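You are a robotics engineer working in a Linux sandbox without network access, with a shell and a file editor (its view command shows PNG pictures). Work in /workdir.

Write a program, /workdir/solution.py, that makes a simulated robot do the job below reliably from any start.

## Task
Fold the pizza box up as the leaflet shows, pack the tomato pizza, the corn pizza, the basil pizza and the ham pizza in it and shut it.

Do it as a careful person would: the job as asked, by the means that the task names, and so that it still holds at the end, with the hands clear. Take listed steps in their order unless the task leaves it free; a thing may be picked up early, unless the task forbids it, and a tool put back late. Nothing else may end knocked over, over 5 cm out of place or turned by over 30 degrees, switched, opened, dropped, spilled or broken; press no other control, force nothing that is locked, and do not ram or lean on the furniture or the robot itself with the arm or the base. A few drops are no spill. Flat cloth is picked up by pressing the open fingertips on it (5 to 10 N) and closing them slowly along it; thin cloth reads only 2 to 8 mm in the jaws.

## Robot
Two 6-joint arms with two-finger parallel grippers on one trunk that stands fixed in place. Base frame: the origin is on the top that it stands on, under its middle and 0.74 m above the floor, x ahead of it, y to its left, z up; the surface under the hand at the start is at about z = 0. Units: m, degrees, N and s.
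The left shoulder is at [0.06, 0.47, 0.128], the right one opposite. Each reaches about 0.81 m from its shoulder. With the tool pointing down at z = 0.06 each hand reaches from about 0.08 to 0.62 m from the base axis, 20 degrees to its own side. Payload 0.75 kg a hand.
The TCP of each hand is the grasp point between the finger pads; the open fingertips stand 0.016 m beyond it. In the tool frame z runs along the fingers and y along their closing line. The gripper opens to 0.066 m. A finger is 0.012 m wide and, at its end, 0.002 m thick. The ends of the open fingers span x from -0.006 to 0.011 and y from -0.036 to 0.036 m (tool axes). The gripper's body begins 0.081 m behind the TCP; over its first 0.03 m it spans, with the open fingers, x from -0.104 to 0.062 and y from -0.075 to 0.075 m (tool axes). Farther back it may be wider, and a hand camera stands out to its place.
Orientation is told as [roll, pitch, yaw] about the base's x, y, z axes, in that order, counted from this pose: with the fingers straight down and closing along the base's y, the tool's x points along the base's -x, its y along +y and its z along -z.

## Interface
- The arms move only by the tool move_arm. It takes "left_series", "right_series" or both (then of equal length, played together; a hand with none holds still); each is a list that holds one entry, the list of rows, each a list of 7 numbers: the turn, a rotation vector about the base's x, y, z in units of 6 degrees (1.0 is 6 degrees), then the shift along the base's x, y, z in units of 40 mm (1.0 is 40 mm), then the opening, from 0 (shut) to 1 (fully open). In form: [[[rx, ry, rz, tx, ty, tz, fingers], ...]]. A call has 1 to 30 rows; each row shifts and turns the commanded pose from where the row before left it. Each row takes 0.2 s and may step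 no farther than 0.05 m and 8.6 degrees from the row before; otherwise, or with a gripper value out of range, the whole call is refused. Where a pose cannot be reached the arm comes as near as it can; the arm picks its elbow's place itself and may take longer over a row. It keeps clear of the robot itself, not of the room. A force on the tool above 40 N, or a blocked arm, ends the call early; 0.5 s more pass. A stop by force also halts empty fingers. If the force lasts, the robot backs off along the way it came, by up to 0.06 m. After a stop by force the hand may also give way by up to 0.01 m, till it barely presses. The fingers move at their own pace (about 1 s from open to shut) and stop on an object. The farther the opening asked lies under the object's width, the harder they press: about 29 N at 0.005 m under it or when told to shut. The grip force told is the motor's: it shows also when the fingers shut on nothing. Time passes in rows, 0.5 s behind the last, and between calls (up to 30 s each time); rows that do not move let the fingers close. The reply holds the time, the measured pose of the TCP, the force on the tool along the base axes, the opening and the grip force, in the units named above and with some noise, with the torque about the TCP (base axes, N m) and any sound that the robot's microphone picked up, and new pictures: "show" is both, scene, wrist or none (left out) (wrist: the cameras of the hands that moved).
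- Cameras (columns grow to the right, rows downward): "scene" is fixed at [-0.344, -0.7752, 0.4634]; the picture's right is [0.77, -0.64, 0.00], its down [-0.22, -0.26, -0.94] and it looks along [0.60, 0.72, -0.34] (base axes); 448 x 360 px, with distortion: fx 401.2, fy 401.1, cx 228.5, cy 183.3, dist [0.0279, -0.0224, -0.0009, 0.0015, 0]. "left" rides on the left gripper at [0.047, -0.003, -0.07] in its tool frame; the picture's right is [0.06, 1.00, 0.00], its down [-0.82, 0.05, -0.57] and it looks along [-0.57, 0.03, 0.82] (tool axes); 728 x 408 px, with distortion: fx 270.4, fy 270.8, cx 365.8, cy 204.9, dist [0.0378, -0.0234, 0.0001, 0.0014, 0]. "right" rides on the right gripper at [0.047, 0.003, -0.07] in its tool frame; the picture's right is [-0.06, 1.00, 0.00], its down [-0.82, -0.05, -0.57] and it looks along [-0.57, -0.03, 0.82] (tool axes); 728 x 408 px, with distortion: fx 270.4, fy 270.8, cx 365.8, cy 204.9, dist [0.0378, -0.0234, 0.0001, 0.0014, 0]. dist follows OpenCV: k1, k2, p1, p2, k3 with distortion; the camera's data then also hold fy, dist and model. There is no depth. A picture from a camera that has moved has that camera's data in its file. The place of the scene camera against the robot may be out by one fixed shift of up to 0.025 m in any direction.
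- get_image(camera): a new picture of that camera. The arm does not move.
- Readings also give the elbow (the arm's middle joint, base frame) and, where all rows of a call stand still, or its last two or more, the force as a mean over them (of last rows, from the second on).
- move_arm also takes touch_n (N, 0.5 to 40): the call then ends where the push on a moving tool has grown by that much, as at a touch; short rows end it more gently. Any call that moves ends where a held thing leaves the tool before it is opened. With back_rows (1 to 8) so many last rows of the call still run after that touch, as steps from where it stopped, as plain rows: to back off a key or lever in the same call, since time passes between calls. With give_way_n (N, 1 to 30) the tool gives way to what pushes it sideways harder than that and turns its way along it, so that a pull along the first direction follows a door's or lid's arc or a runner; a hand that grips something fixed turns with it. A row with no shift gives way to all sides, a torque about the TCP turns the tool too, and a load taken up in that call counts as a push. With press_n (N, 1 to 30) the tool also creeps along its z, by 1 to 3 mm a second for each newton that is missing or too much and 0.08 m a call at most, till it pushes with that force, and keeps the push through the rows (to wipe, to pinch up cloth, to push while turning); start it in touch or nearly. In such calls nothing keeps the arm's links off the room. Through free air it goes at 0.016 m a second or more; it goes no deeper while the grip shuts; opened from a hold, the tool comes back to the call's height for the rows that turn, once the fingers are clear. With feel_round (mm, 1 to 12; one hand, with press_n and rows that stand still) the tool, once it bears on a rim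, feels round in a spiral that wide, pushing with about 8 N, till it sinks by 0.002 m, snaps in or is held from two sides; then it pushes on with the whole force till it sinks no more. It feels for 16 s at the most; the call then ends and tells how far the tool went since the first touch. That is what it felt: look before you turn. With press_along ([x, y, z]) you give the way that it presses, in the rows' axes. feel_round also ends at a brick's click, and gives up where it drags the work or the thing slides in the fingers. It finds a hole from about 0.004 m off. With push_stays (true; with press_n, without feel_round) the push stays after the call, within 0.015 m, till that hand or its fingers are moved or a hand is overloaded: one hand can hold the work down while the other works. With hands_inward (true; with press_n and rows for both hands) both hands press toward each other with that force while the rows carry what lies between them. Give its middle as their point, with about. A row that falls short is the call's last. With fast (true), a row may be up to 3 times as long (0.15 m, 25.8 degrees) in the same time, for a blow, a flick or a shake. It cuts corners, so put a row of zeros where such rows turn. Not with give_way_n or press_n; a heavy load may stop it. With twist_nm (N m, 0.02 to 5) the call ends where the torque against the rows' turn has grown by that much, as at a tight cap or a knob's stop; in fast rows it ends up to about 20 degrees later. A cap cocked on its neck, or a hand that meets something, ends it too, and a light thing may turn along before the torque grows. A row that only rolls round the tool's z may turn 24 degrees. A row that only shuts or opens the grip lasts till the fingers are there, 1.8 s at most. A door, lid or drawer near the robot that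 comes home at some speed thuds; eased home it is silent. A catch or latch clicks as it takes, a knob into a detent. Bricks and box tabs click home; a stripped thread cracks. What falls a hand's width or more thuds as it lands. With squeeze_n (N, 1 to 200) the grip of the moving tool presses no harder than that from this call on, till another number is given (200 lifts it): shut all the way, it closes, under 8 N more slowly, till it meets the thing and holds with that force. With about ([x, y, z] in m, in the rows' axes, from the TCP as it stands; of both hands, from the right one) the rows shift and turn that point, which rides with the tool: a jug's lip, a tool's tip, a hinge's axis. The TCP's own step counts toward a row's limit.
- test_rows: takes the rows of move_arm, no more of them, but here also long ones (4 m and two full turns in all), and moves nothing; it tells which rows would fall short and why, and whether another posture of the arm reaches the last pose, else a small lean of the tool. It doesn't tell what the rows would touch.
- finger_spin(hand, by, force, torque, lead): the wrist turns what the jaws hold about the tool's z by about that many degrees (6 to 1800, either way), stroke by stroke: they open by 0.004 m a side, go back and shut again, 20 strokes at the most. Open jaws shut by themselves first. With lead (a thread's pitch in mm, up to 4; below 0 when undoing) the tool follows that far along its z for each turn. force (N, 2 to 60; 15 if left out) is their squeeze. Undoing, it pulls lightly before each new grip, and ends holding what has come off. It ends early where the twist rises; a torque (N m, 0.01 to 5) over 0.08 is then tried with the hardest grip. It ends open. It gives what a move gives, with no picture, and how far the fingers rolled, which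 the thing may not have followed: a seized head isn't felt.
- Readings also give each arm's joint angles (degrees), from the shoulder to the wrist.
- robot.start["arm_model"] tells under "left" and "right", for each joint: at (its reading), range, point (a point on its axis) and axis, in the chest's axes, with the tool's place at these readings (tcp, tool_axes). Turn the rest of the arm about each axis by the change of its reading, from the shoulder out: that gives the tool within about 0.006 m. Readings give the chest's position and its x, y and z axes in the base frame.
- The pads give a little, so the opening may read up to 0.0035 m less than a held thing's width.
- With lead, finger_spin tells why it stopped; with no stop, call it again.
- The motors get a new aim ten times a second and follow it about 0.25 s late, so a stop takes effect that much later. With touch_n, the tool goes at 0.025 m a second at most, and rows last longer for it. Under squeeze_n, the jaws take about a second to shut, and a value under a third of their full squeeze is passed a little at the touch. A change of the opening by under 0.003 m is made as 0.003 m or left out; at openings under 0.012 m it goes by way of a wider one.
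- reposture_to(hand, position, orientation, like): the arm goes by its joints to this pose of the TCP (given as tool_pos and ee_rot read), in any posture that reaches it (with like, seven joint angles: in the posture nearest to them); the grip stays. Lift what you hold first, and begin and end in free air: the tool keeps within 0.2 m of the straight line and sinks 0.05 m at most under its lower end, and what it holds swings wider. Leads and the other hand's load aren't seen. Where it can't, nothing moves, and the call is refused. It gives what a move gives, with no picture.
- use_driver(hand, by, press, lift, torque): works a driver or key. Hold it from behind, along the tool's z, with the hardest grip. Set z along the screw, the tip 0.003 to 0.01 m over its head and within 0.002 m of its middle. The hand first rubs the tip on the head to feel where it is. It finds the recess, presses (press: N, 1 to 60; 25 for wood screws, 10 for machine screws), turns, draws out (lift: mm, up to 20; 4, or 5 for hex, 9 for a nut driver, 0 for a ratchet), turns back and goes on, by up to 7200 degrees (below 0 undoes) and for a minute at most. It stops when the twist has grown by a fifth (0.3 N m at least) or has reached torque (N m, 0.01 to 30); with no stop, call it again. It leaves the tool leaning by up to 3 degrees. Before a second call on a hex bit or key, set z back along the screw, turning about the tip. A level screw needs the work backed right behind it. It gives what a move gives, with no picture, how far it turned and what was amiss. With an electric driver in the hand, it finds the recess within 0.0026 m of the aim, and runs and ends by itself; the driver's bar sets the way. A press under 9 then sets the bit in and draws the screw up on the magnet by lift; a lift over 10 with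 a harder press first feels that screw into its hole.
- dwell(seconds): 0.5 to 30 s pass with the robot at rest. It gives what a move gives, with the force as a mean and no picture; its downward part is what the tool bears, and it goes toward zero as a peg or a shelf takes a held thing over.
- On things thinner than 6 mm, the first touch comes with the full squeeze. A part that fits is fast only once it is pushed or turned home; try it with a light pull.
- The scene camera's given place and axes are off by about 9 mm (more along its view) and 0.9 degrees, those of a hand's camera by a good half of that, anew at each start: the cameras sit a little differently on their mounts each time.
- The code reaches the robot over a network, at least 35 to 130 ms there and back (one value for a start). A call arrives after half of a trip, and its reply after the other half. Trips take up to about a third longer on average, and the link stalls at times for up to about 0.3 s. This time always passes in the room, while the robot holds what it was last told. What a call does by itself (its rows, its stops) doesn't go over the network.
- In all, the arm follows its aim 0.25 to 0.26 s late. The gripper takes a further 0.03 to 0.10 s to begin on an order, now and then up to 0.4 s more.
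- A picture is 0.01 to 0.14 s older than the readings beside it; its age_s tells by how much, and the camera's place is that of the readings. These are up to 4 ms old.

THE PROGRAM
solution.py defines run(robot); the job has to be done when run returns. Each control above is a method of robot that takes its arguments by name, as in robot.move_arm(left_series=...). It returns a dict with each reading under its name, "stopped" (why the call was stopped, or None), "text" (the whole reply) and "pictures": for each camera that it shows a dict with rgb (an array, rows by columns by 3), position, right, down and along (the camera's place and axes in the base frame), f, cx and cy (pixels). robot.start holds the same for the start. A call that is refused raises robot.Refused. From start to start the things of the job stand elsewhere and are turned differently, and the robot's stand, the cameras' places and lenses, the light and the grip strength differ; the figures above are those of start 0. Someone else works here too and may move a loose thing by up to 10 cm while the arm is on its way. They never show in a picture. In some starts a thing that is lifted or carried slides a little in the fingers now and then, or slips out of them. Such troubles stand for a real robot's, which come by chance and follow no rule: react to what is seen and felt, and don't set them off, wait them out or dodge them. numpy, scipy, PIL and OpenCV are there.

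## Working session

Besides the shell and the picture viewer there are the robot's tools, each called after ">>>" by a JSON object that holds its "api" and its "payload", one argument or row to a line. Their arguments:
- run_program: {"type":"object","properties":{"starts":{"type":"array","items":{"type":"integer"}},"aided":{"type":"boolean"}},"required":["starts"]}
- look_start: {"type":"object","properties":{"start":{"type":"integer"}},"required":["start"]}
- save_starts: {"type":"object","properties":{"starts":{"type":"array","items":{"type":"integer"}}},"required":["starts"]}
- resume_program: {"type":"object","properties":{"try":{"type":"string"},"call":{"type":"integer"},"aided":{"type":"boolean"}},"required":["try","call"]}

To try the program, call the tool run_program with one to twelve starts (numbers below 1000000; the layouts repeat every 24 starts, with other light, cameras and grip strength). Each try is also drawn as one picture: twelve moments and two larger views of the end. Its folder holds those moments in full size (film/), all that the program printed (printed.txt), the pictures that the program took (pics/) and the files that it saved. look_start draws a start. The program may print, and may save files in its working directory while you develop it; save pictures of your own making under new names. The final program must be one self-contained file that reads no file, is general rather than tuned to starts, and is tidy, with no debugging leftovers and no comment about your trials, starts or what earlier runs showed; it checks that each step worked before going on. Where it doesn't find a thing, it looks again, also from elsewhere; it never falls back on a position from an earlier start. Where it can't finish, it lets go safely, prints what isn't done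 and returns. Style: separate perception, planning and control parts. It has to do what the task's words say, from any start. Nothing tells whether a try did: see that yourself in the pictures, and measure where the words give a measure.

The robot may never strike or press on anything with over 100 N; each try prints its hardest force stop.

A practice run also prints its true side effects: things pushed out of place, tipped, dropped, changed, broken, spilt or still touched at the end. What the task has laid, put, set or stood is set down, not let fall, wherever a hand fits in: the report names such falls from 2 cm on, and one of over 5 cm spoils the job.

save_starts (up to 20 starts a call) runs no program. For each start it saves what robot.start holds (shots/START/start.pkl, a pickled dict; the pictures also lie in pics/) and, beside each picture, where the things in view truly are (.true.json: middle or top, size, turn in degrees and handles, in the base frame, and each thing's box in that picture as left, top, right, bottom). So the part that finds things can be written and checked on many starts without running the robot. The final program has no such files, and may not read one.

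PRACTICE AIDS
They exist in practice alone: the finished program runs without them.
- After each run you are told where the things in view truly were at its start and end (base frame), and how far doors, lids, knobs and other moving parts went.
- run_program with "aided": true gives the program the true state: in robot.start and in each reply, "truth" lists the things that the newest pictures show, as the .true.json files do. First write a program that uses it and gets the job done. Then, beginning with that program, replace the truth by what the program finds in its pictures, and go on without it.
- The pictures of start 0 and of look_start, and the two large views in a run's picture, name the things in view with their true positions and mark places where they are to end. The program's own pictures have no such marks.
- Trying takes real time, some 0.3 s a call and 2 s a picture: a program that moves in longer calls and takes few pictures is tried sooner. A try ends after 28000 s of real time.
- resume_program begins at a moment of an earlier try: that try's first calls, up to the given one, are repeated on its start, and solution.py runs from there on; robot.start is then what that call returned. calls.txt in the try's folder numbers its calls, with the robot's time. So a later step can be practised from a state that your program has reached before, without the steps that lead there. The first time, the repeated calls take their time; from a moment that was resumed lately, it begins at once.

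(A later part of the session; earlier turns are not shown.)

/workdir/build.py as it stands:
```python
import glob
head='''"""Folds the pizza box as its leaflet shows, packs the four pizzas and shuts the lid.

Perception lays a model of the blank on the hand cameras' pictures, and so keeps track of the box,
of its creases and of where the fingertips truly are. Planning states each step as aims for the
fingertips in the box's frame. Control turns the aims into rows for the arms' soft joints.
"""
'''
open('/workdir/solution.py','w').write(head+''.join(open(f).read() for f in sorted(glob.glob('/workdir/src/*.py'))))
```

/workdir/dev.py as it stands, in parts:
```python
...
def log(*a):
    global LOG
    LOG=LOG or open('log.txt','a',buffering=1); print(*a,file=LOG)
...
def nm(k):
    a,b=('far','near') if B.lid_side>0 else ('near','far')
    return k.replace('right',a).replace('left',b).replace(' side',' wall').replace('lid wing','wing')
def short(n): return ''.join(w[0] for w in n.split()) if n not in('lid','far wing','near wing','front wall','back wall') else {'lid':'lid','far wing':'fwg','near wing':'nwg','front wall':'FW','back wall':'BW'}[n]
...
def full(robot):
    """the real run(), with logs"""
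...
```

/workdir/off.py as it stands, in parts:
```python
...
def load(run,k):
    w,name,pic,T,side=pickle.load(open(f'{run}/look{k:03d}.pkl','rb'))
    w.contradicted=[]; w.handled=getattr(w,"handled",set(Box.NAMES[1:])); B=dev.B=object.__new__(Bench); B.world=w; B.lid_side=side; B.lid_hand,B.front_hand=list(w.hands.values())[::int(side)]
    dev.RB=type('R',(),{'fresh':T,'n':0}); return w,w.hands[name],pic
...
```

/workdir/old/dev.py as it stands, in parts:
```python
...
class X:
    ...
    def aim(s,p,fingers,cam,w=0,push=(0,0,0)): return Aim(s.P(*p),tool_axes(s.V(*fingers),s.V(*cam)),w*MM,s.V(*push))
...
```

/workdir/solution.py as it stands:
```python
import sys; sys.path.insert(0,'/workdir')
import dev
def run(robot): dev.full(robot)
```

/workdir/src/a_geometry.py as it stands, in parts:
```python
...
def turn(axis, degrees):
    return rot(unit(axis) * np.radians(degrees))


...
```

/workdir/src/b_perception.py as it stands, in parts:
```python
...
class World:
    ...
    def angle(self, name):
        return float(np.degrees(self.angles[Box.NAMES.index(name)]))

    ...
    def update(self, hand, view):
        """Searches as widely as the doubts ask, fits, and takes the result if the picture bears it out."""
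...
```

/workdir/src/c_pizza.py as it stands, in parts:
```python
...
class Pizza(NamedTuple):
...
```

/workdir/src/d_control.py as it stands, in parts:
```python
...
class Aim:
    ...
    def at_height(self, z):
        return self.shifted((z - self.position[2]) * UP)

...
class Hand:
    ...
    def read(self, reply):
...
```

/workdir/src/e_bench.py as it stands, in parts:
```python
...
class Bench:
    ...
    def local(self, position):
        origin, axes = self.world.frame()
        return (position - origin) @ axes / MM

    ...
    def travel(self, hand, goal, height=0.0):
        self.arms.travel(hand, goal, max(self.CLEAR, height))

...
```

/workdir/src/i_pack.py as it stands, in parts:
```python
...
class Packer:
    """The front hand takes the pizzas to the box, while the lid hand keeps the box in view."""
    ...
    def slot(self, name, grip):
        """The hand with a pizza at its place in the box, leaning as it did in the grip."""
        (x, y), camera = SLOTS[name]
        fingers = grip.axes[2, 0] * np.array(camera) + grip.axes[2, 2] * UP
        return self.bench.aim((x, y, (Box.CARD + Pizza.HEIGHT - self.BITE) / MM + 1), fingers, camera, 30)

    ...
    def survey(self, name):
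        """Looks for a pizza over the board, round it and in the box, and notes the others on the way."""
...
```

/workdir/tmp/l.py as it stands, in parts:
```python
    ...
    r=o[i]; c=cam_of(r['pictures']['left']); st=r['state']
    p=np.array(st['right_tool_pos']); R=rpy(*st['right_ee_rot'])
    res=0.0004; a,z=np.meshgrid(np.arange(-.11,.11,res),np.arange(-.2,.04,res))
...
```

```bash
cd /workdir && python3 sm.py 107 160 | cut -c1-900; grep -n -B6 -A4 "call 544" runs/107_start160/log.txt | cut -c1-220; for d in runs/107_*; do echo -n "${d##*_}: clicks "; grep -o click $d/log.txt | wc -l; done | tr '\n' ' '
```

```text
===== 107_start160
#0 c0: @0(159,120,-19) @3(170,125,-18)
#1 c28: nw=8/12 nw=24 @9(181,129,-19) nw=37 [call 78] stops so far: 1, the hardest at 40 N | stopped in row 6 (left hand): the force on the tool passed its limit at 40 N (the @10(194,137,-17) nw=44 nfe=0/-5 nw=86 nfe=0/-10 nbe=0/-7 nw=93 @15(176,117,0) [call 133] stops so far: 2, the hardest at 40 N | stopped in row 21 (left hand): the force on the tool passed its limit at 40 N (t fw=8 @18(163,118,1) fw=26 fw=48 fw=84
#2 c201: @23(195,116,0) fw=89 ffe=90 nw=85 nfe=90
#3 c237: FAIL@29L iw=15/19 @30(194,132,0) FAIL@32L iw=30/33 ffe=88/84 iw=77/74
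#4 c289: @37(194,82,0) FW=20 click click
  rate True 111 89
  rate True 76 63 FW=88 wt=90 iw=89 nw=85/90 ffe=87/90
#5 c374: @42(195,23,0) fbe=90 nbe=90
#6 c409: [call 419] stops so far: 3, the hardest at 41 N | stopped in row 15 (left hand): the force on the tool passed its limit at 41 N (t lf=6 @49(195,8,1) lf=24 lf=57 lf=85 fwg=12 fwg=25/28 fwg=79 fwg=86 nwg=6/14 [call 544] stops so far: 4, the hardest at 48 N | stopped in row 9 (left hand): the force on the tool passed its limit at 48 N (th nwg=30/33 nwg=88 @64(197,25,0)
#7 c590: BW=15 BW=41
#8 c618: t(-125,-233) t(-124,-233) lid=8 t(-27,42) c(-100,-323) c(38,30) b(-1,-294) b(27,-40) h(-25,-204) h(-40,-26)
#9 c738: BW=88 lid=71 lf=96/99
  rate True 141 88
  rate False 1 88 @85(195,15,0) lid=91 lf=88
  end call 772 t 2434
  snap 86 end fbe=90 BW=90 wt=91 nbe=90 FW=89 iw=88 lf=88 lid=93 fwg=88 err [2 1 0] -0
112-    close d=34 slip=-3 end=17 L tip [ 51.9 229.5   7.6] miss [-4.4 -0.5 -2.3] [-0.   0.3 -0. ] w 16.4 0.1 f [-2.4  0.2 22.3]
113- look 57 c524 L  [193   9] 5 err [0 0 0] -2 lf=85 nbe=90 fw=90 fbe=90 fwg=86 
114- look 58 c526 L  [193   9] 5 err [0 0 0] -2 lf=85 nw=89 nbe=90 fw=90 fbe=90 fwg=86 
115-    touch dz 0.0
116- look 59 c538 L  [194   7] 4 err [ 0 -1  0] -2 wt=89/92 lf=85 nw=89 nbe=90 nwg=6/14 fbe=90 fwg=86 
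117-    touch dz 0.1
118:  [call 544] stops so far: 4, the hardest at 48 N | stopped in row 9 (left hand): the force on the tool passed its limit at 48 N (the readings are from after the stop)
119- look 60 c549 L  [192   7] 4 err [ 0 -1  0] -1 lf=85 nw=89 nbe=90 nwg=5/14 fw=90 fbe=90 fwg=86 
120-    touch dz 0.0
121- look 61 c564 L  [190   5] 2 err [-2 -1  0] -1 lf=85 nw=89 nbe=90 nwg=30/33 fw=90 fbe=90 fwg=86 
122-    touch dz 0.0
start148: clicks 2 start150: clicks 2 start152: clicks 2 start153: clicks 2 start155: clicks 2 start156: clicks 2 start157: clicks 2 start158: clicks 2 start159: clicks 2 start160: clicks 2 start161: clicks 2 start163: clicks 2 
```

```bash
cd /workdir && ls pics tmp old | head -120 | tr '\n' ' '; ls runs | head -12; grep -il leaflet old/* *.py 2>/dev/null
```

```text
old: dev.py exp.py final_v1.py src  pics:  tmp: a.png b.png c1.npy c2.npy choose.py ck_0.pkl clear.py colours.py colplot.py dbg.py ears.py f.py fing.py fr.py fr2.py fr3.py fr4.py geo.py held.py id.py kin.pkl kin.py kin2.py l.py l.txt l2.py lay.py log.txt m.py m1.txt m2.txt margins.pkl marks.py mk.py moved.py ortho.py plot.py pz.py q.py r.py r140.pkl r140.py r140b.py regress.py scenes0.png scenes1.png survey.py t.py zoom.py 002_start1
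004_start0
005_start0
005_start15
006_start14
006_start3
006_start4
006_start9
007_start21
007_start4
008_start19
009_start19
old/final_v1.py
build.py
```

```bash
cd /workdir && ls runs/002_start1 runs/004_start0 runs/005_start0 runs/005_start15 runs/006_start14 runs/004_start0/pics | tr '\n' ' '; echo; cat runs/004_start0/solution.py | head -40
```

```text
runs/002_start1: pics  runs/004_start0: calls.txt film film.png out.pkl pics printed.txt solution.py  runs/004_start0/pics: 000_left.json 000_left.png 000_right.json 000_right.png 000_scene.json 000_scene.png 002_left.json 002_left.png 004_left.json 004_left.png 007_left.json 007_left.png 009_left.json 009_left.png 011_left.json 011_left.png 013_left.json 013_left.png 016_left.json 016_left.png 018_left.json 018_left.png 020_left.json 020_left.png 022_left.json 022_left.png 023_left.json 023_left.png 023_scene.json 023_scene.png  runs/005_start0: calls.txt film film.png out.pkl pics printed.txt solution.py  runs/005_start15: calls.txt film film.png out.pkl pics printed.txt solution.py  runs/006_start14: calls.txt film film.png out.pkl pics printed.txt solution.py 
import numpy as np, cv2, pickle
from scipy.spatial.transform import Rotation as Rot, Slerp
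R0=np.diag([-1.,1,-1])
def rpy(r,p,y): return Rot.from_euler('xyz',[r,p,y],degrees=True).as_matrix()@R0
def to_rpy(R): return Rot.from_matrix(R@R0.T).as_euler('xyz',degrees=True)
class Bot:
    def __init__(s,robot):
        s.r=robot; s.last=robot.start; s.cmd={}; s.grip={}
        for h in ('left','right'):
            s.cmd[h]=s.pose(h); s.grip[h]=min(1,s.last[h+'_gripper_width']/0.066)
    def pose(s,h): return np.array(s.last[h+'_tool_pos']),rpy(*s.last[h+'_ee_rot'])
    def rows(s,h,p,R,g,step=0.04,deg=8,n=None):
        p0,Ra=s.cmd[h]; rv=Rot.from_matrix(R@Ra.T).as_rotvec(degrees=True); d=np.array(p)-p0
        n=n or max(1,int(np.ceil(max(np.linalg.norm(d)/step,np.linalg.norm(rv)/deg))))
        return [[*map(float,rv/n/6),*map(float,d/n/0.04),float(g)]]*n
    def go(s,h,p=None,R=None,g=None,step=0.04,deg=8,**kw):
        p=s.cmd[h][0] if p is None else np.array(p,float); R=s.cmd[h][1] if R is None else R
        g=s.grip[h] if g is None else g
        rows=s.rows(h,p,R,g,step,deg)
        while rows:
            k=dict(kw)
            if len(rows)>30: k.pop('show',None)
            s.last=s.r.move_arm(**{h+'_series':[rows[:30]]},**k); rows=rows[30:]
        s.cmd[h]=(p,R); s.grip[h]=g
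        q,Q=s.pose(h)
        print(h,'cmd',p.round(4),to_rpy(R).round(1),'err',((q-p)*1000).round(1),Rot.from_matrix(Q@R.T).as_rotvec(degrees=True).round(1),'F',s.last[h+'_wrist_force'],'w',s.last[h+'_gripper_width'],s.last['stopped'])
        return s.last
def run(robot):
    b=Bot(robot)
    print(robot.start.get('truth'))
    out=[]
    def snap(h):
        r=robot.get_image(camera=h); out.append(r); return r
    b.go('left',[0.22,0.30,0.30],rpy(0,0,0))
    r=snap('left'); print(r['text']); print(r.keys())
    b.go('left',[0.25,0.10,0.28],rpy(0,-20,0)); snap('left')
    b.go('left',[0.36,0.20,0.27],rpy(0,-20,0)); snap('left')
    b.go('left',[0.36,0.10,0.27],rpy(0,-20,0)); snap('left')
    b.go('left',[0.36,0.0,0.27],rpy(0,-20,0)); snap('left')
    b.go('left',[0.33,0.0,0.19],rpy(0,-20,0)); snap('left')
```

```bash
cd /workdir && python3 - <<'EOF'
import cv2,numpy as np
ims=[cv2.imread(f'runs/004_start0/pics/{k}_left.png')[::-1,::-1] for k in ('016','018','020','022')]
cv2.imwrite('tmp/a.png',np.vstack([np.hstack(ims[:2]),np.hstack(ims[2:])]))
EOF
```

```text
(no output)
```

View /workdir/tmp/a.png

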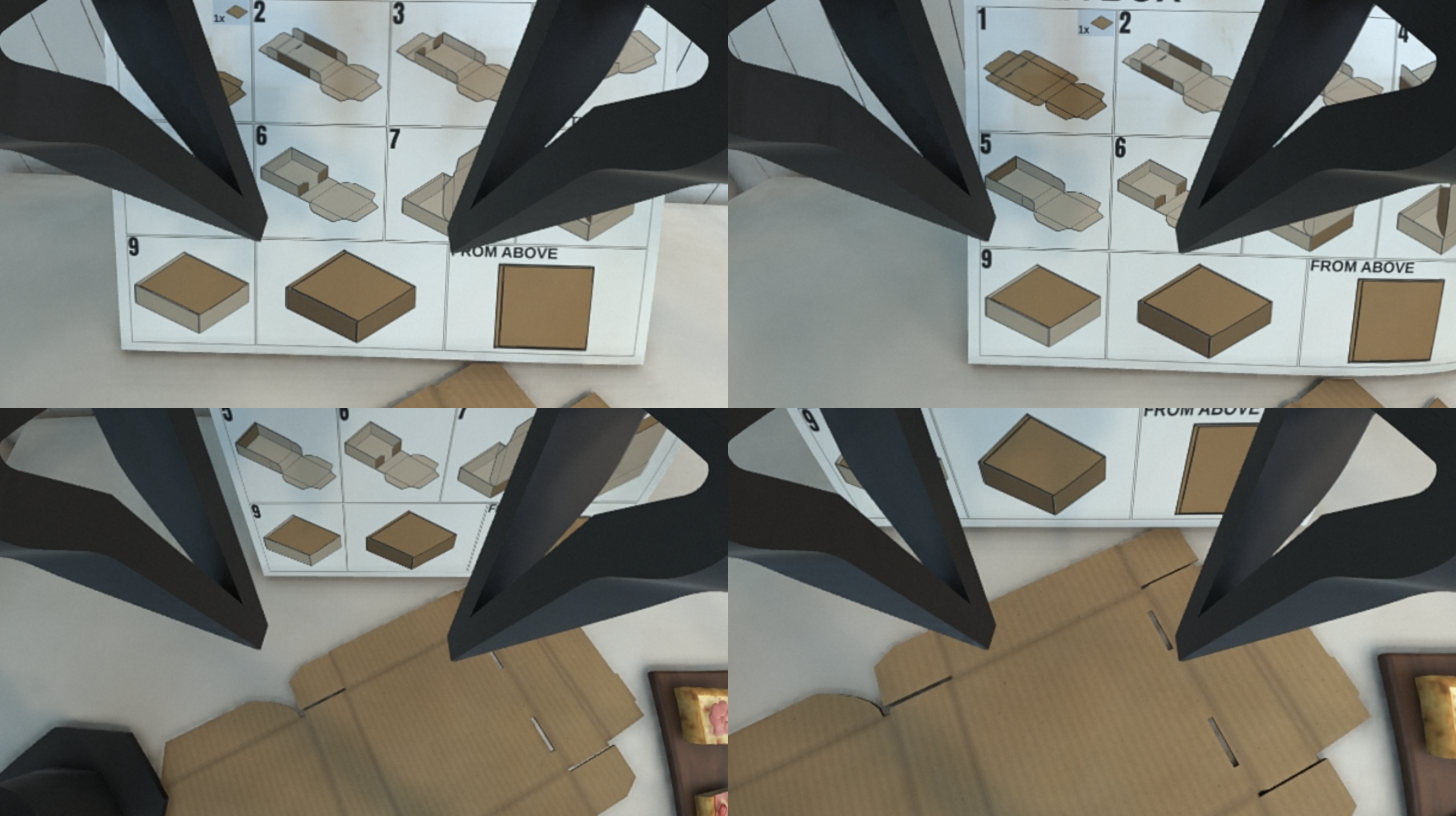

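```bash
cd /workdir && cat > tmp/leaf.py <<'EOF'
import sys; sys.path.insert(0,'/workdir')
import off; from off import *
for run in sorted(glob.glob('/workdir/runs/107_*')+glob.glob('/workdir/runs/10[02]_*')):
    last=None; out=[]
    for f in sorted(glob.glob(run+'/look*.pkl')):
        T=pickle.load(open(f,'rb'))[3]; t=T.get('leaflet')
        if t:
            c=np.array(t['centre'])
            if last is None: out.append(f"{c[:2].round(3).tolist()} {t['yaw']} size {t.get('size')}")
            elif np.abs(c-last[1]).max()>.0009: out.append(f"{last[0]}->{f[-7:-4]} {((c-last[1])*1000).round()}")
            last=(f[-7:-4],c)
    if len(out)>1: print(os.path.basename(run),out)
EOF
python3 tmp/leaf.py; grep -E "^##|^ look" runs/107_start161/log.txt | cut -c1-60 | awk '/^##/{printf "\n%s %s: ",$1,$2; next} {printf "%s ",$2}'
```

```text
100_start53 ['[0.444, 0.071] -86.0 size [0.42, 0.193, 0.265]', '046->047 [1. 0. 0.]']
102_start64 ['[0.445, 0.125] -102.0 size [0.42, 0.193, 0.265]', '006->015 [ 4. -1.  0.]']
107_start160 ['[0.445, 0.125] -102.0 size [0.42, 0.193, 0.265]', '005->016 [ 2. -1.  0.]']
107_start161 ['[0.436, 0.24] -92.0 size [0.42, 0.193, 0.265]', '003->018 [4. 0. 0.]']

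## 0: 0 1 2 3 4 5 6 
## 1: 7 8 9 10 11 12 13 14 15 16 17 18 19 20 21 22 23 
## 2: 24 25 26 27 28 29 
## 3: 30 31 32 33 34 35 
## 4: 36 37 38 39 40 
## 5: 41 42 43 44 45 46 
## 6: 47 48 49 50 51 52 53 54 55 56 57 58 59 60 61 62 63 
## 7: 64 65 66 67 
## 8: 69 72 76 79 
## 9: 81 82 83 84 
```

```bash
cd /workdir && cat > tmp/stat.py <<'EOF'
import sys; sys.path.insert(0,'/workdir')
import off; from off import *
for run in sorted(glob.glob('/workdir/runs/107_*')+glob.glob('/workdir/runs/10[02]_*')):
    if not os.path.exists(run+'/ck_8.pkl'): continue
    B,n,T=pickle.load(open(run+'/ck_6.pkl','rb')); dev.B=B; A={nm(k):round(t['now']) for k,t in T.items() if 'now' in t}
    tail=[l for l in open(run+'/log.txt') if l.startswith(' look')][-2:]
    print(os.path.basename(run),{short(k):(A[k],round(B.world.angle(k))) for k in ('lid flap','far wing','near wing','far back ear','near back ear')},[' '.join(re.findall(r'(?:BW|lid)=\S+',l)) for l in tail])
EOF
python3 tmp/stat.py | tr -d "'{}"
```

```text
100_start49 lf: (84, 84), fwg: (87, 87), nwg: (86, 86), fbe: (89, 90), nbe: (89, 90) [BW=90 lid=68, BW=89 lid=90/92]
100_start53 lf: (78, 78), fwg: (90, 90), nwg: (87, 87), fbe: (89, 90), nbe: (89, 90) [BW=90 lid=68, BW=89 lid=90/93]
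100_start54 lf: (78, 79), fwg: (87, 87), nwg: (89, 89), fbe: (89, 90), nbe: (88, 90) [BW=90 lid=69, BW=88 lid=88/92]
100_start58 lf: (81, 82), fwg: (84, 84), nwg: (89, 90), fbe: (88, 90), nbe: (90, 90) [BW=88/90 lid=70/68, BW=89 lid=90/92]
100_start61 lf: (78, 79), fwg: (86, 86), nwg: (90, 90), fbe: (90, 90), nbe: (89, 90) [BW=89 lid=71/69, BW=88 lid=88/93]
100_start65 lf: (82, 82), fwg: (90, 90), nwg: (91, 90), fbe: (88, 90), nbe: (88, 90) [BW=89 lid=70/68, BW=89 lid=90/93]
100_start66 lf: (81, 82), fwg: (90, 90), nwg: (89, 88), fbe: (90, 90), nbe: (90, 90) [BW=89/91 lid=69, BW=89 lid=90/94]
102_start70 lf: (77, 78), fwg: (89, 89), nwg: (90, 90), fbe: (89, 90), nbe: (88, 90) [BW=90 lid=69, BW=87 lid=89/94]
102_start72 lf: (82, 83), fwg: (90, 90), nwg: (87, 86), fbe: (90, 90), nbe: (89, 90) [BW=88/90 lid=70, BW=88 lid=90/94]
102_start75 lf: (81, 82), fwg: (90, 90), nwg: (89, 89), fbe: (89, 90), nbe: (89, 90) [lid=46/93, lid=46/93]
102_start81 lf: (80, 80), fwg: (88, 88), nwg: (85, 85), fbe: (89, 90), nbe: (90, 89) [BW=90 lid=70, BW=90 lid=90/92]
102_start87 lf: (82, 82), fwg: (91, 91), nwg: (89, 88), fbe: (89, 90), nbe: (89, 90) [BW=90 lid=69, BW=90 lid=90/93]
102_start93 lf: (76, 77), fwg: (90, 89), nwg: (90, 91), fbe: (88, 90), nbe: (88, 90) [BW=89 lid=69, BW=87 lid=89/94]
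107_start148 lf: (82, 82), fwg: (86, 86), nwg: (91, 90), fbe: (90, 89), nbe: (89, 90) [BW=89 lid=71, BW=88/90 lid=91]
107_start150 lf: (77, 77), fwg: (85, 85), nwg: (87, 87), fbe: (89, 90), nbe: (89, 90) [BW=90 lid=70, BW=89 lid=91/93]
107_start152 lf: (87, 87), fwg: (87, 87), nwg: (88, 88), fbe: (90, 90), nbe: (89, 90) [BW=89 lid=67, BW=89/87 lid=91]
107_start153 lf: (83, 83), fwg: (84, 85), nwg: (89, 88), fbe: (90, 90), nbe: (90, 90) [BW=89 lid=71, BW=89 lid=91]
107_start155 lf: (79, 80), fwg: (87, 87), nwg: (88, 89), fbe: (89, 90), nbe: (89, 90) [BW=88/91 lid=71/68, BW=89 lid=91/93]
107_start156 lf: (84, 85), fwg: (85, 85), nwg: (86, 86), fbe: (89, 89), nbe: (89, 91) [BW=89 lid=71, BW=88/90 lid=91/93]
107_start157 lf: (81, 82), fwg: (87, 86), nwg: (88, 88), fbe: (88, 90), nbe: (89, 90) [BW=89 lid=70, BW=90 lid=91]
107_start158 lf: (82, 83), fwg: (84, 84), nwg: (89, 88), fbe: (89, 89), nbe: (89, 90) [BW=89 lid=70, BW=89 lid=91/93]
107_start159 lf: (80, 81), fwg: (91, 91), nwg: (87, 87), fbe: (88, 90), nbe: (89, 90) [BW=90 lid=70, BW=88 lid=91/93]
107_start160 lf: (84, 85), fwg: (86, 86), nwg: (88, 88), fbe: (89, 90), nbe: (89, 90) [BW=88/90 lid=71/69, BW=90 lid=91/93]
107_start161 lf: (84, 85), fwg: (88, 88), nwg: (92, 91), fbe: (89, 90), nbe: (89, 90) [BW=90 lid=68, BW=88 lid=91]
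107_start163 lf: (81, 81), fwg: (89, 89), nwg: (88, 87), fbe: (89, 89), nbe: (89, 90) [BW=90 lid=69, BW=88 lid=91/93]
```

```bash
cd /workdir && cat > tmp/jumps.py <<'EOF'
import sys; sys.path.insert(0,'/workdir')
import off; from off import *
for run in sorted(glob.glob('/workdir/runs/107_*')+glob.glob('/workdir/runs/10[02]_*')):
    last={}; out=[]
    for f in sorted(glob.glob(run+'/look*.pkl')+glob.glob(run+'/pz*.pkl'),key=lambda f:f[-7:]):
        d=pickle.load(open(f,'rb')); T=d[3] if 'look' in f else ({d[1]+' pizza':d[3]} if d[3] else {})
        for n,t in T.items():
            if n.endswith(' pizza') or n=='wooden serving board':
                c=np.array(t['centre'])
                if n in last and np.abs(c-last[n]).max()>.003 and not (c[2]<.015 and last[n][2]>.018 and abs(c[1])<.09) and c[2]<.03 and last[n][2]<.03: out.append(f"{n} @{f[-7:-4]} {(last[n]*1000).round()}->{(c*1000).round()}")
                last[n]=c
    print(os.path.basename(run)[-3:],out or '',end=' ')
EOF
python3 tmp/jumps.py; echo; python3 build.py; python3 - <<'EOF'
import ast,re,collections
s=open('/workdir/solution.py').read(); t=ast.parse(s)
defs=set()
for n in ast.walk(t):
    if isinstance(n,(ast.FunctionDef,ast.ClassDef)): defs.add(n.name)
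    if isinstance(n,ast.Name) and isinstance(n.ctx,ast.Store): defs.add(n.id)
    if isinstance(n,ast.Attribute) and isinstance(n.ctx,ast.Store): defs.add(n.attr)
    if isinstance(n,ast.alias): defs.add(n.asname or n.name)
used=collections.Counter([n.id for n in ast.walk(t) if isinstance(n,ast.Name) and isinstance(n.ctx,ast.Load)]+[n.attr for n in ast.walk(t) if isinstance(n,ast.Attribute) and isinstance(n.ctx,ast.Load)])
print('unused',[d for d in defs if not used[d]])
for f in ast.walk(t):
    if isinstance(f,ast.FunctionDef):
        st={n.id for n in ast.walk(f) if isinstance(n,ast.Name) and isinstance(n.ctx,ast.Store)}|{a.arg for a in f.args.args}
        ld={n.id for n in ast.walk(f) if isinstance(n,ast.Name) and isinstance(n.ctx,ast.Load)}
        if st-ld-{'_','self'}: print(f.name,st-ld-{'_','self'})
print([i+1 for i,l in enumerate(s.split('\n')) if len(l)>120], re.findall(r'open\(|truth|pickle|imwrite|print\(',s))
EOF
```

```text
t49 ['tomato pizza @072 [157. -63.  12.]->[157. -59.  12.]', 'corn pizza @072 [224. -45.  12.]->[224. -41.  12.]', 'basil pizza @072 [214.  21.  12.]->[214.  25.  12.]', 'ham pizza @072 [149.   9.  12.]->[149.  13.  12.]'] t53 ['tomato pizza @075 [171.  49.  12.]->[171.  44.  12.]', 'corn pizza @075 [237.  34.  12.]->[237.  29.  12.]', 'basil pizza @075 [226. -34.  12.]->[226. -40.  12.]', 'ham pizza @075 [156. -22.  12.]->[156. -27.  12.]'] t54  t58 ['tomato pizza @078 [146. -43.  12.]->[146. -38.  12.]', 'corn pizza @078 [212. -30.  12.]->[212. -25.  12.]', 'basil pizza @078 [207.  37.  12.]->[208.  42.  12.]', 'ham pizza @078 [139.  29.  12.]->[139.  34.  12.]'] t61 ['tomato pizza @076 [161. -57.  12.]->[160. -53.  12.]', 'corn pizza @076 [227. -43.  12.]->[227. -39.  12.]', 'basil pizza @076 [215.  22.  12.]->[215.  27.  12.]', 'ham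 pizza @076 [145.  14.  12.]->[145.  19.  12.]'] t64  t65 ['tomato pizza @074 [169.  56.  12.]->[170.  53.  12.]', 'ham pizza @074 [156. -14.  12.]->[156. -17.  12.]', 'corn pizza @075 [232.  41.  12.]->[232.  38.  12.]', 'basil pizza @075 [220. -24.  12.]->[220. -28.  12.]'] t66 ['corn pizza @074 [232.  34.  12.]->[233.  31.  12.]', 'tomato pizza @075 [170.  48.  12.]->[170.  42.  12.]', 'corn pizza @075 [233.  31.  12.]->[232.  26.  12.]', 'basil pizza @075 [220. -32.  12.]->[219. -38.  12.]', 'ham pizza @075 [150. -24.  12.]->[150. -30.  12.]'] t70  t64  t70  t72 ['tomato pizza @079 [159.  70.  12.]->[159.  66.  12.]', 'corn pizza @079 [225.  50.  12.]->[225.  47.  12.]', 'basil pizza @079 [214. -19.  12.]->[214. -24.  12.]', 'ham pizza @079 [148.  -4.  12.]->[148.  -9.  12.]'] t75 ['tomato pizza @078 [164.  66.  12.]->[165.  63.  12.]'] t81 ['tomato pizza @074 [171.  69.  12.]->[171.  63.  12.]', 'corn pizza @074 [236.  52.  12.]->[236.  47.  12.]', 'basil pizza @074 [223. -15.  12.]->[224. -21.  12.]', 'ham pizza @074 [160.  -5.  12.]->[160. -11.  12.]'] t82  t87 ['corn pizza @079 [230.  54.  12.]->[230.  51.  12.]', 'tomato pizza @080 [158.  70.  12.]->[158.  67.  12.]', 'basil pizza @080 [216. -15.  12.]->[217. -20.  12.]', 'ham pizza @080 [151.  -2.  12.]->[151.  -7.  12.]'] t93 ['tomato pizza @078 [165. -69.  12.]->[166. -66.  12.]', 'corn pizza @078 [231. -57.  12.]->[231. -54.  12.]', 'basil pizza @078 [222.  11.  12.]->[223.  14.  12.]', 'tomato pizza @079 [166. -66.  12.]->[166. -63.  12.]', 'corn pizza @079 [231. -54.  12.]->[232. -51.  12.]', 'basil pizza @079 [223.  14.  12.]->[223.  17.  12.]'] 148  150 ['tomato pizza @073 [168. -67.  12.]->[168. -64.  12.]', 'basil pizza @073 [223.  13.  12.]->[223.  16.  12.]', 'tomato pizza @074 [168. -64.  12.]->[168.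 -58.  12.]', 'corn pizza @074 [238. -46.  12.]->[238. -39.  12.]', 'basil pizza @074 [223.  16.  12.]->[223.  22.  12.]', 'ham pizza @074 [158.   9.  12.]->[158.  15.  12.]'] 152 ['tomato pizza @076 [161. -69.  12.]->[161. -66.  12.]', 'corn pizza @076 [230. -53.  12.]->[230. -49.  12.]', 'basil pizza @076 [214.  14.  12.]->[213.  18.  12.]'] 153  155 ['tomato pizza @079 [168. -64.  12.]->[168. -60.  12.]', 'corn pizza @079 [236. -53.  12.]->[236. -49.  12.]', 'basil pizza @079 [218.  15.  12.]->[218.  19.  12.]', 'ham pizza @079 [153.   5.  12.]->[153.   9.  12.]', 'tomato pizza @080 [168. -60.  12.]->[169. -55.  12.]', 'corn pizza @080 [236. -49.  12.]->[237. -44.  12.]', 'basil pizza @080 [218.  19.  12.]->[219.  24.  12.]', 'ham pizza @080 [153.   9.  12.]->[154.  14.  12.]'] 156 ['corn pizza @079 [226. -49.  12.]->[227. -46.  12.]'] 157 ['tomato pizza @080 [164. -67.  12.]->[164. -63.  12.]', 'corn pizza @080 [230. -55.  12.]->[230. -50.  12.]', 'basil pizza @080 [220.  17.  12.]->[219.  22.  12.]', 'ham pizza @080 [155.   4.  12.]->[154.   9.  12.]'] 158 ['tomato pizza @074 [161.  66.  12.]->[162.  63.  12.]', 'corn pizza @074 [231.  50.  12.]->[232.  46.  12.]', 'basil pizza @074 [218. -13.  12.]->[218. -16.  12.]'] 159 ['tomato pizza @080 [155.  68.  12.]->[154.  65.  12.]', 'basil pizza @080 [210. -14.  12.]->[210. -18.  12.]', 'ham pizza @080 [140.  -4.  12.]->[139.  -8.  12.]'] 160 ['tomato pizza @084 [169.  67.  12.]->[169.  64.  12.]', 'tomato pizza @085 [169.  64.  12.]->[169.  58.  12.]', 'corn pizza @085 [236.  50.  12.]->[236.  44.  12.]', 'basil pizza @085 [224. -19.  12.]->[224. -25.  12.]', 'ham pizza @085 [155.  -6.  12.]->[155. -12.  12.]'] 161 ['tomato pizza @084 [160.  67.  12.]->[160.  63.  12.]', 'corn pizza @084 [227.  53.  12.]->[228.  49.  12.]',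 'basil pizza @084 [224. -16.  12.]->[224. -21.  12.]', 'ham pizza @084 [158.  -3.  12.]->[158.  -7.  12.]'] 163 ['tomato pizza @077 [169. -65.  12.]->[168. -61.  12.]', 'corn pizza @077 [236. -46.  12.]->[236. -42.  12.]', 'basil pizza @077 [224.  19.  12.]->[223.  24.  12.]', 'ham pizza @077 [158.   9.  12.]->[158.  13.  12.]'] 
unused ['_', '__init__']
[] ['print(', 'print(']
```

```bash
cd /workdir && cat >> dev.py <<'EOF'

def faulty(robot):
    """full(), with injected slips and wrong beliefs"""
    global STEPS
    rng=np.random.default_rng(int(abs(robot.start['left_tool_pos'][0])*1e4+abs(robot.start['right_tool_pos'][1])*1e6))
    plan=dict(zip(SLOTS,rng.permutation(['lift','way','before','over','moved','way'])))
    put,holds,find=Packer.put,Packer.holds,Packer.find; S={}
    def put2(s,name,grip,fb): S.update(n=0,name=name,grip=grip); return put(s,name,grip,fb)
    def holds2(s):
        S['n']+=1; f=plan.get(S['name'])
        if {'lift':2,'way':2,'before':3,'over':4}.get(f)==S['n']:
            plan.pop(S['name'])
            if f=='way':
                before=s.slot(S['name'],S['grip']).shifted(B.way((0,-140-SLOTS[S['name']][0][1],0))*MM).at_height(.046)
                s.arms.travel(s.hand,s.hand.aim.but(position=s.hand.aim.position+(before.position-s.hand.aim.position)*rng.uniform(.2,.8)),.046)
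            a=s.hand.aim; log('!! inject',f,S['name'],'at',B.local(a.position).round(),'call',RB.n); s.arms.go(s.hand,*[a.but(opening=.062)]*3); s.arms.go(s.hand,*[a]*4)
        return holds(s)
    def find2(s,name):
        if plan.get(name)=='moved':
            plan.pop(name)
            if name not in s.seen: s.survey(name)
            d=turn(UP,rng.uniform(0,360))[:,0]*rng.uniform(.05,.1); p=s.seen[name]; s.seen[name]=Pizza(p.middle+d,p.heading); log('!! inject moved',name,d*1000)
        return find(s,name)
    Packer.put,Packer.holds,Packer.find=put2,holds2,find2
    def shifted(k,step):
        def f(b):
            if k in todo:
                todo.remove(k); a=rng.uniform(-110,110); d=turn(UP,a)[:2,0]*rng.uniform(.05,.09); b.world.state[24:26]+=d; b.world.state[26]+=np.radians(rng.uniform(-8,8)); log('!! inject box',k,d*1000)
            step(b)
        return f
    todo=list(rng.choice([1,2,3,4,5,6,7,8,9],2,replace=False)); STEPS=[(w,shifted(k,s)) for k,(w,s) in enumerate(STEPS)]
    full(robot)
EOF
cat > solution.py <<'EOF'
import sys; sys.path.insert(0,'/workdir')
import dev
def run(robot): dev.faulty(robot)
EOF
python3 -c "import dev"
```

```text
(no output)
```

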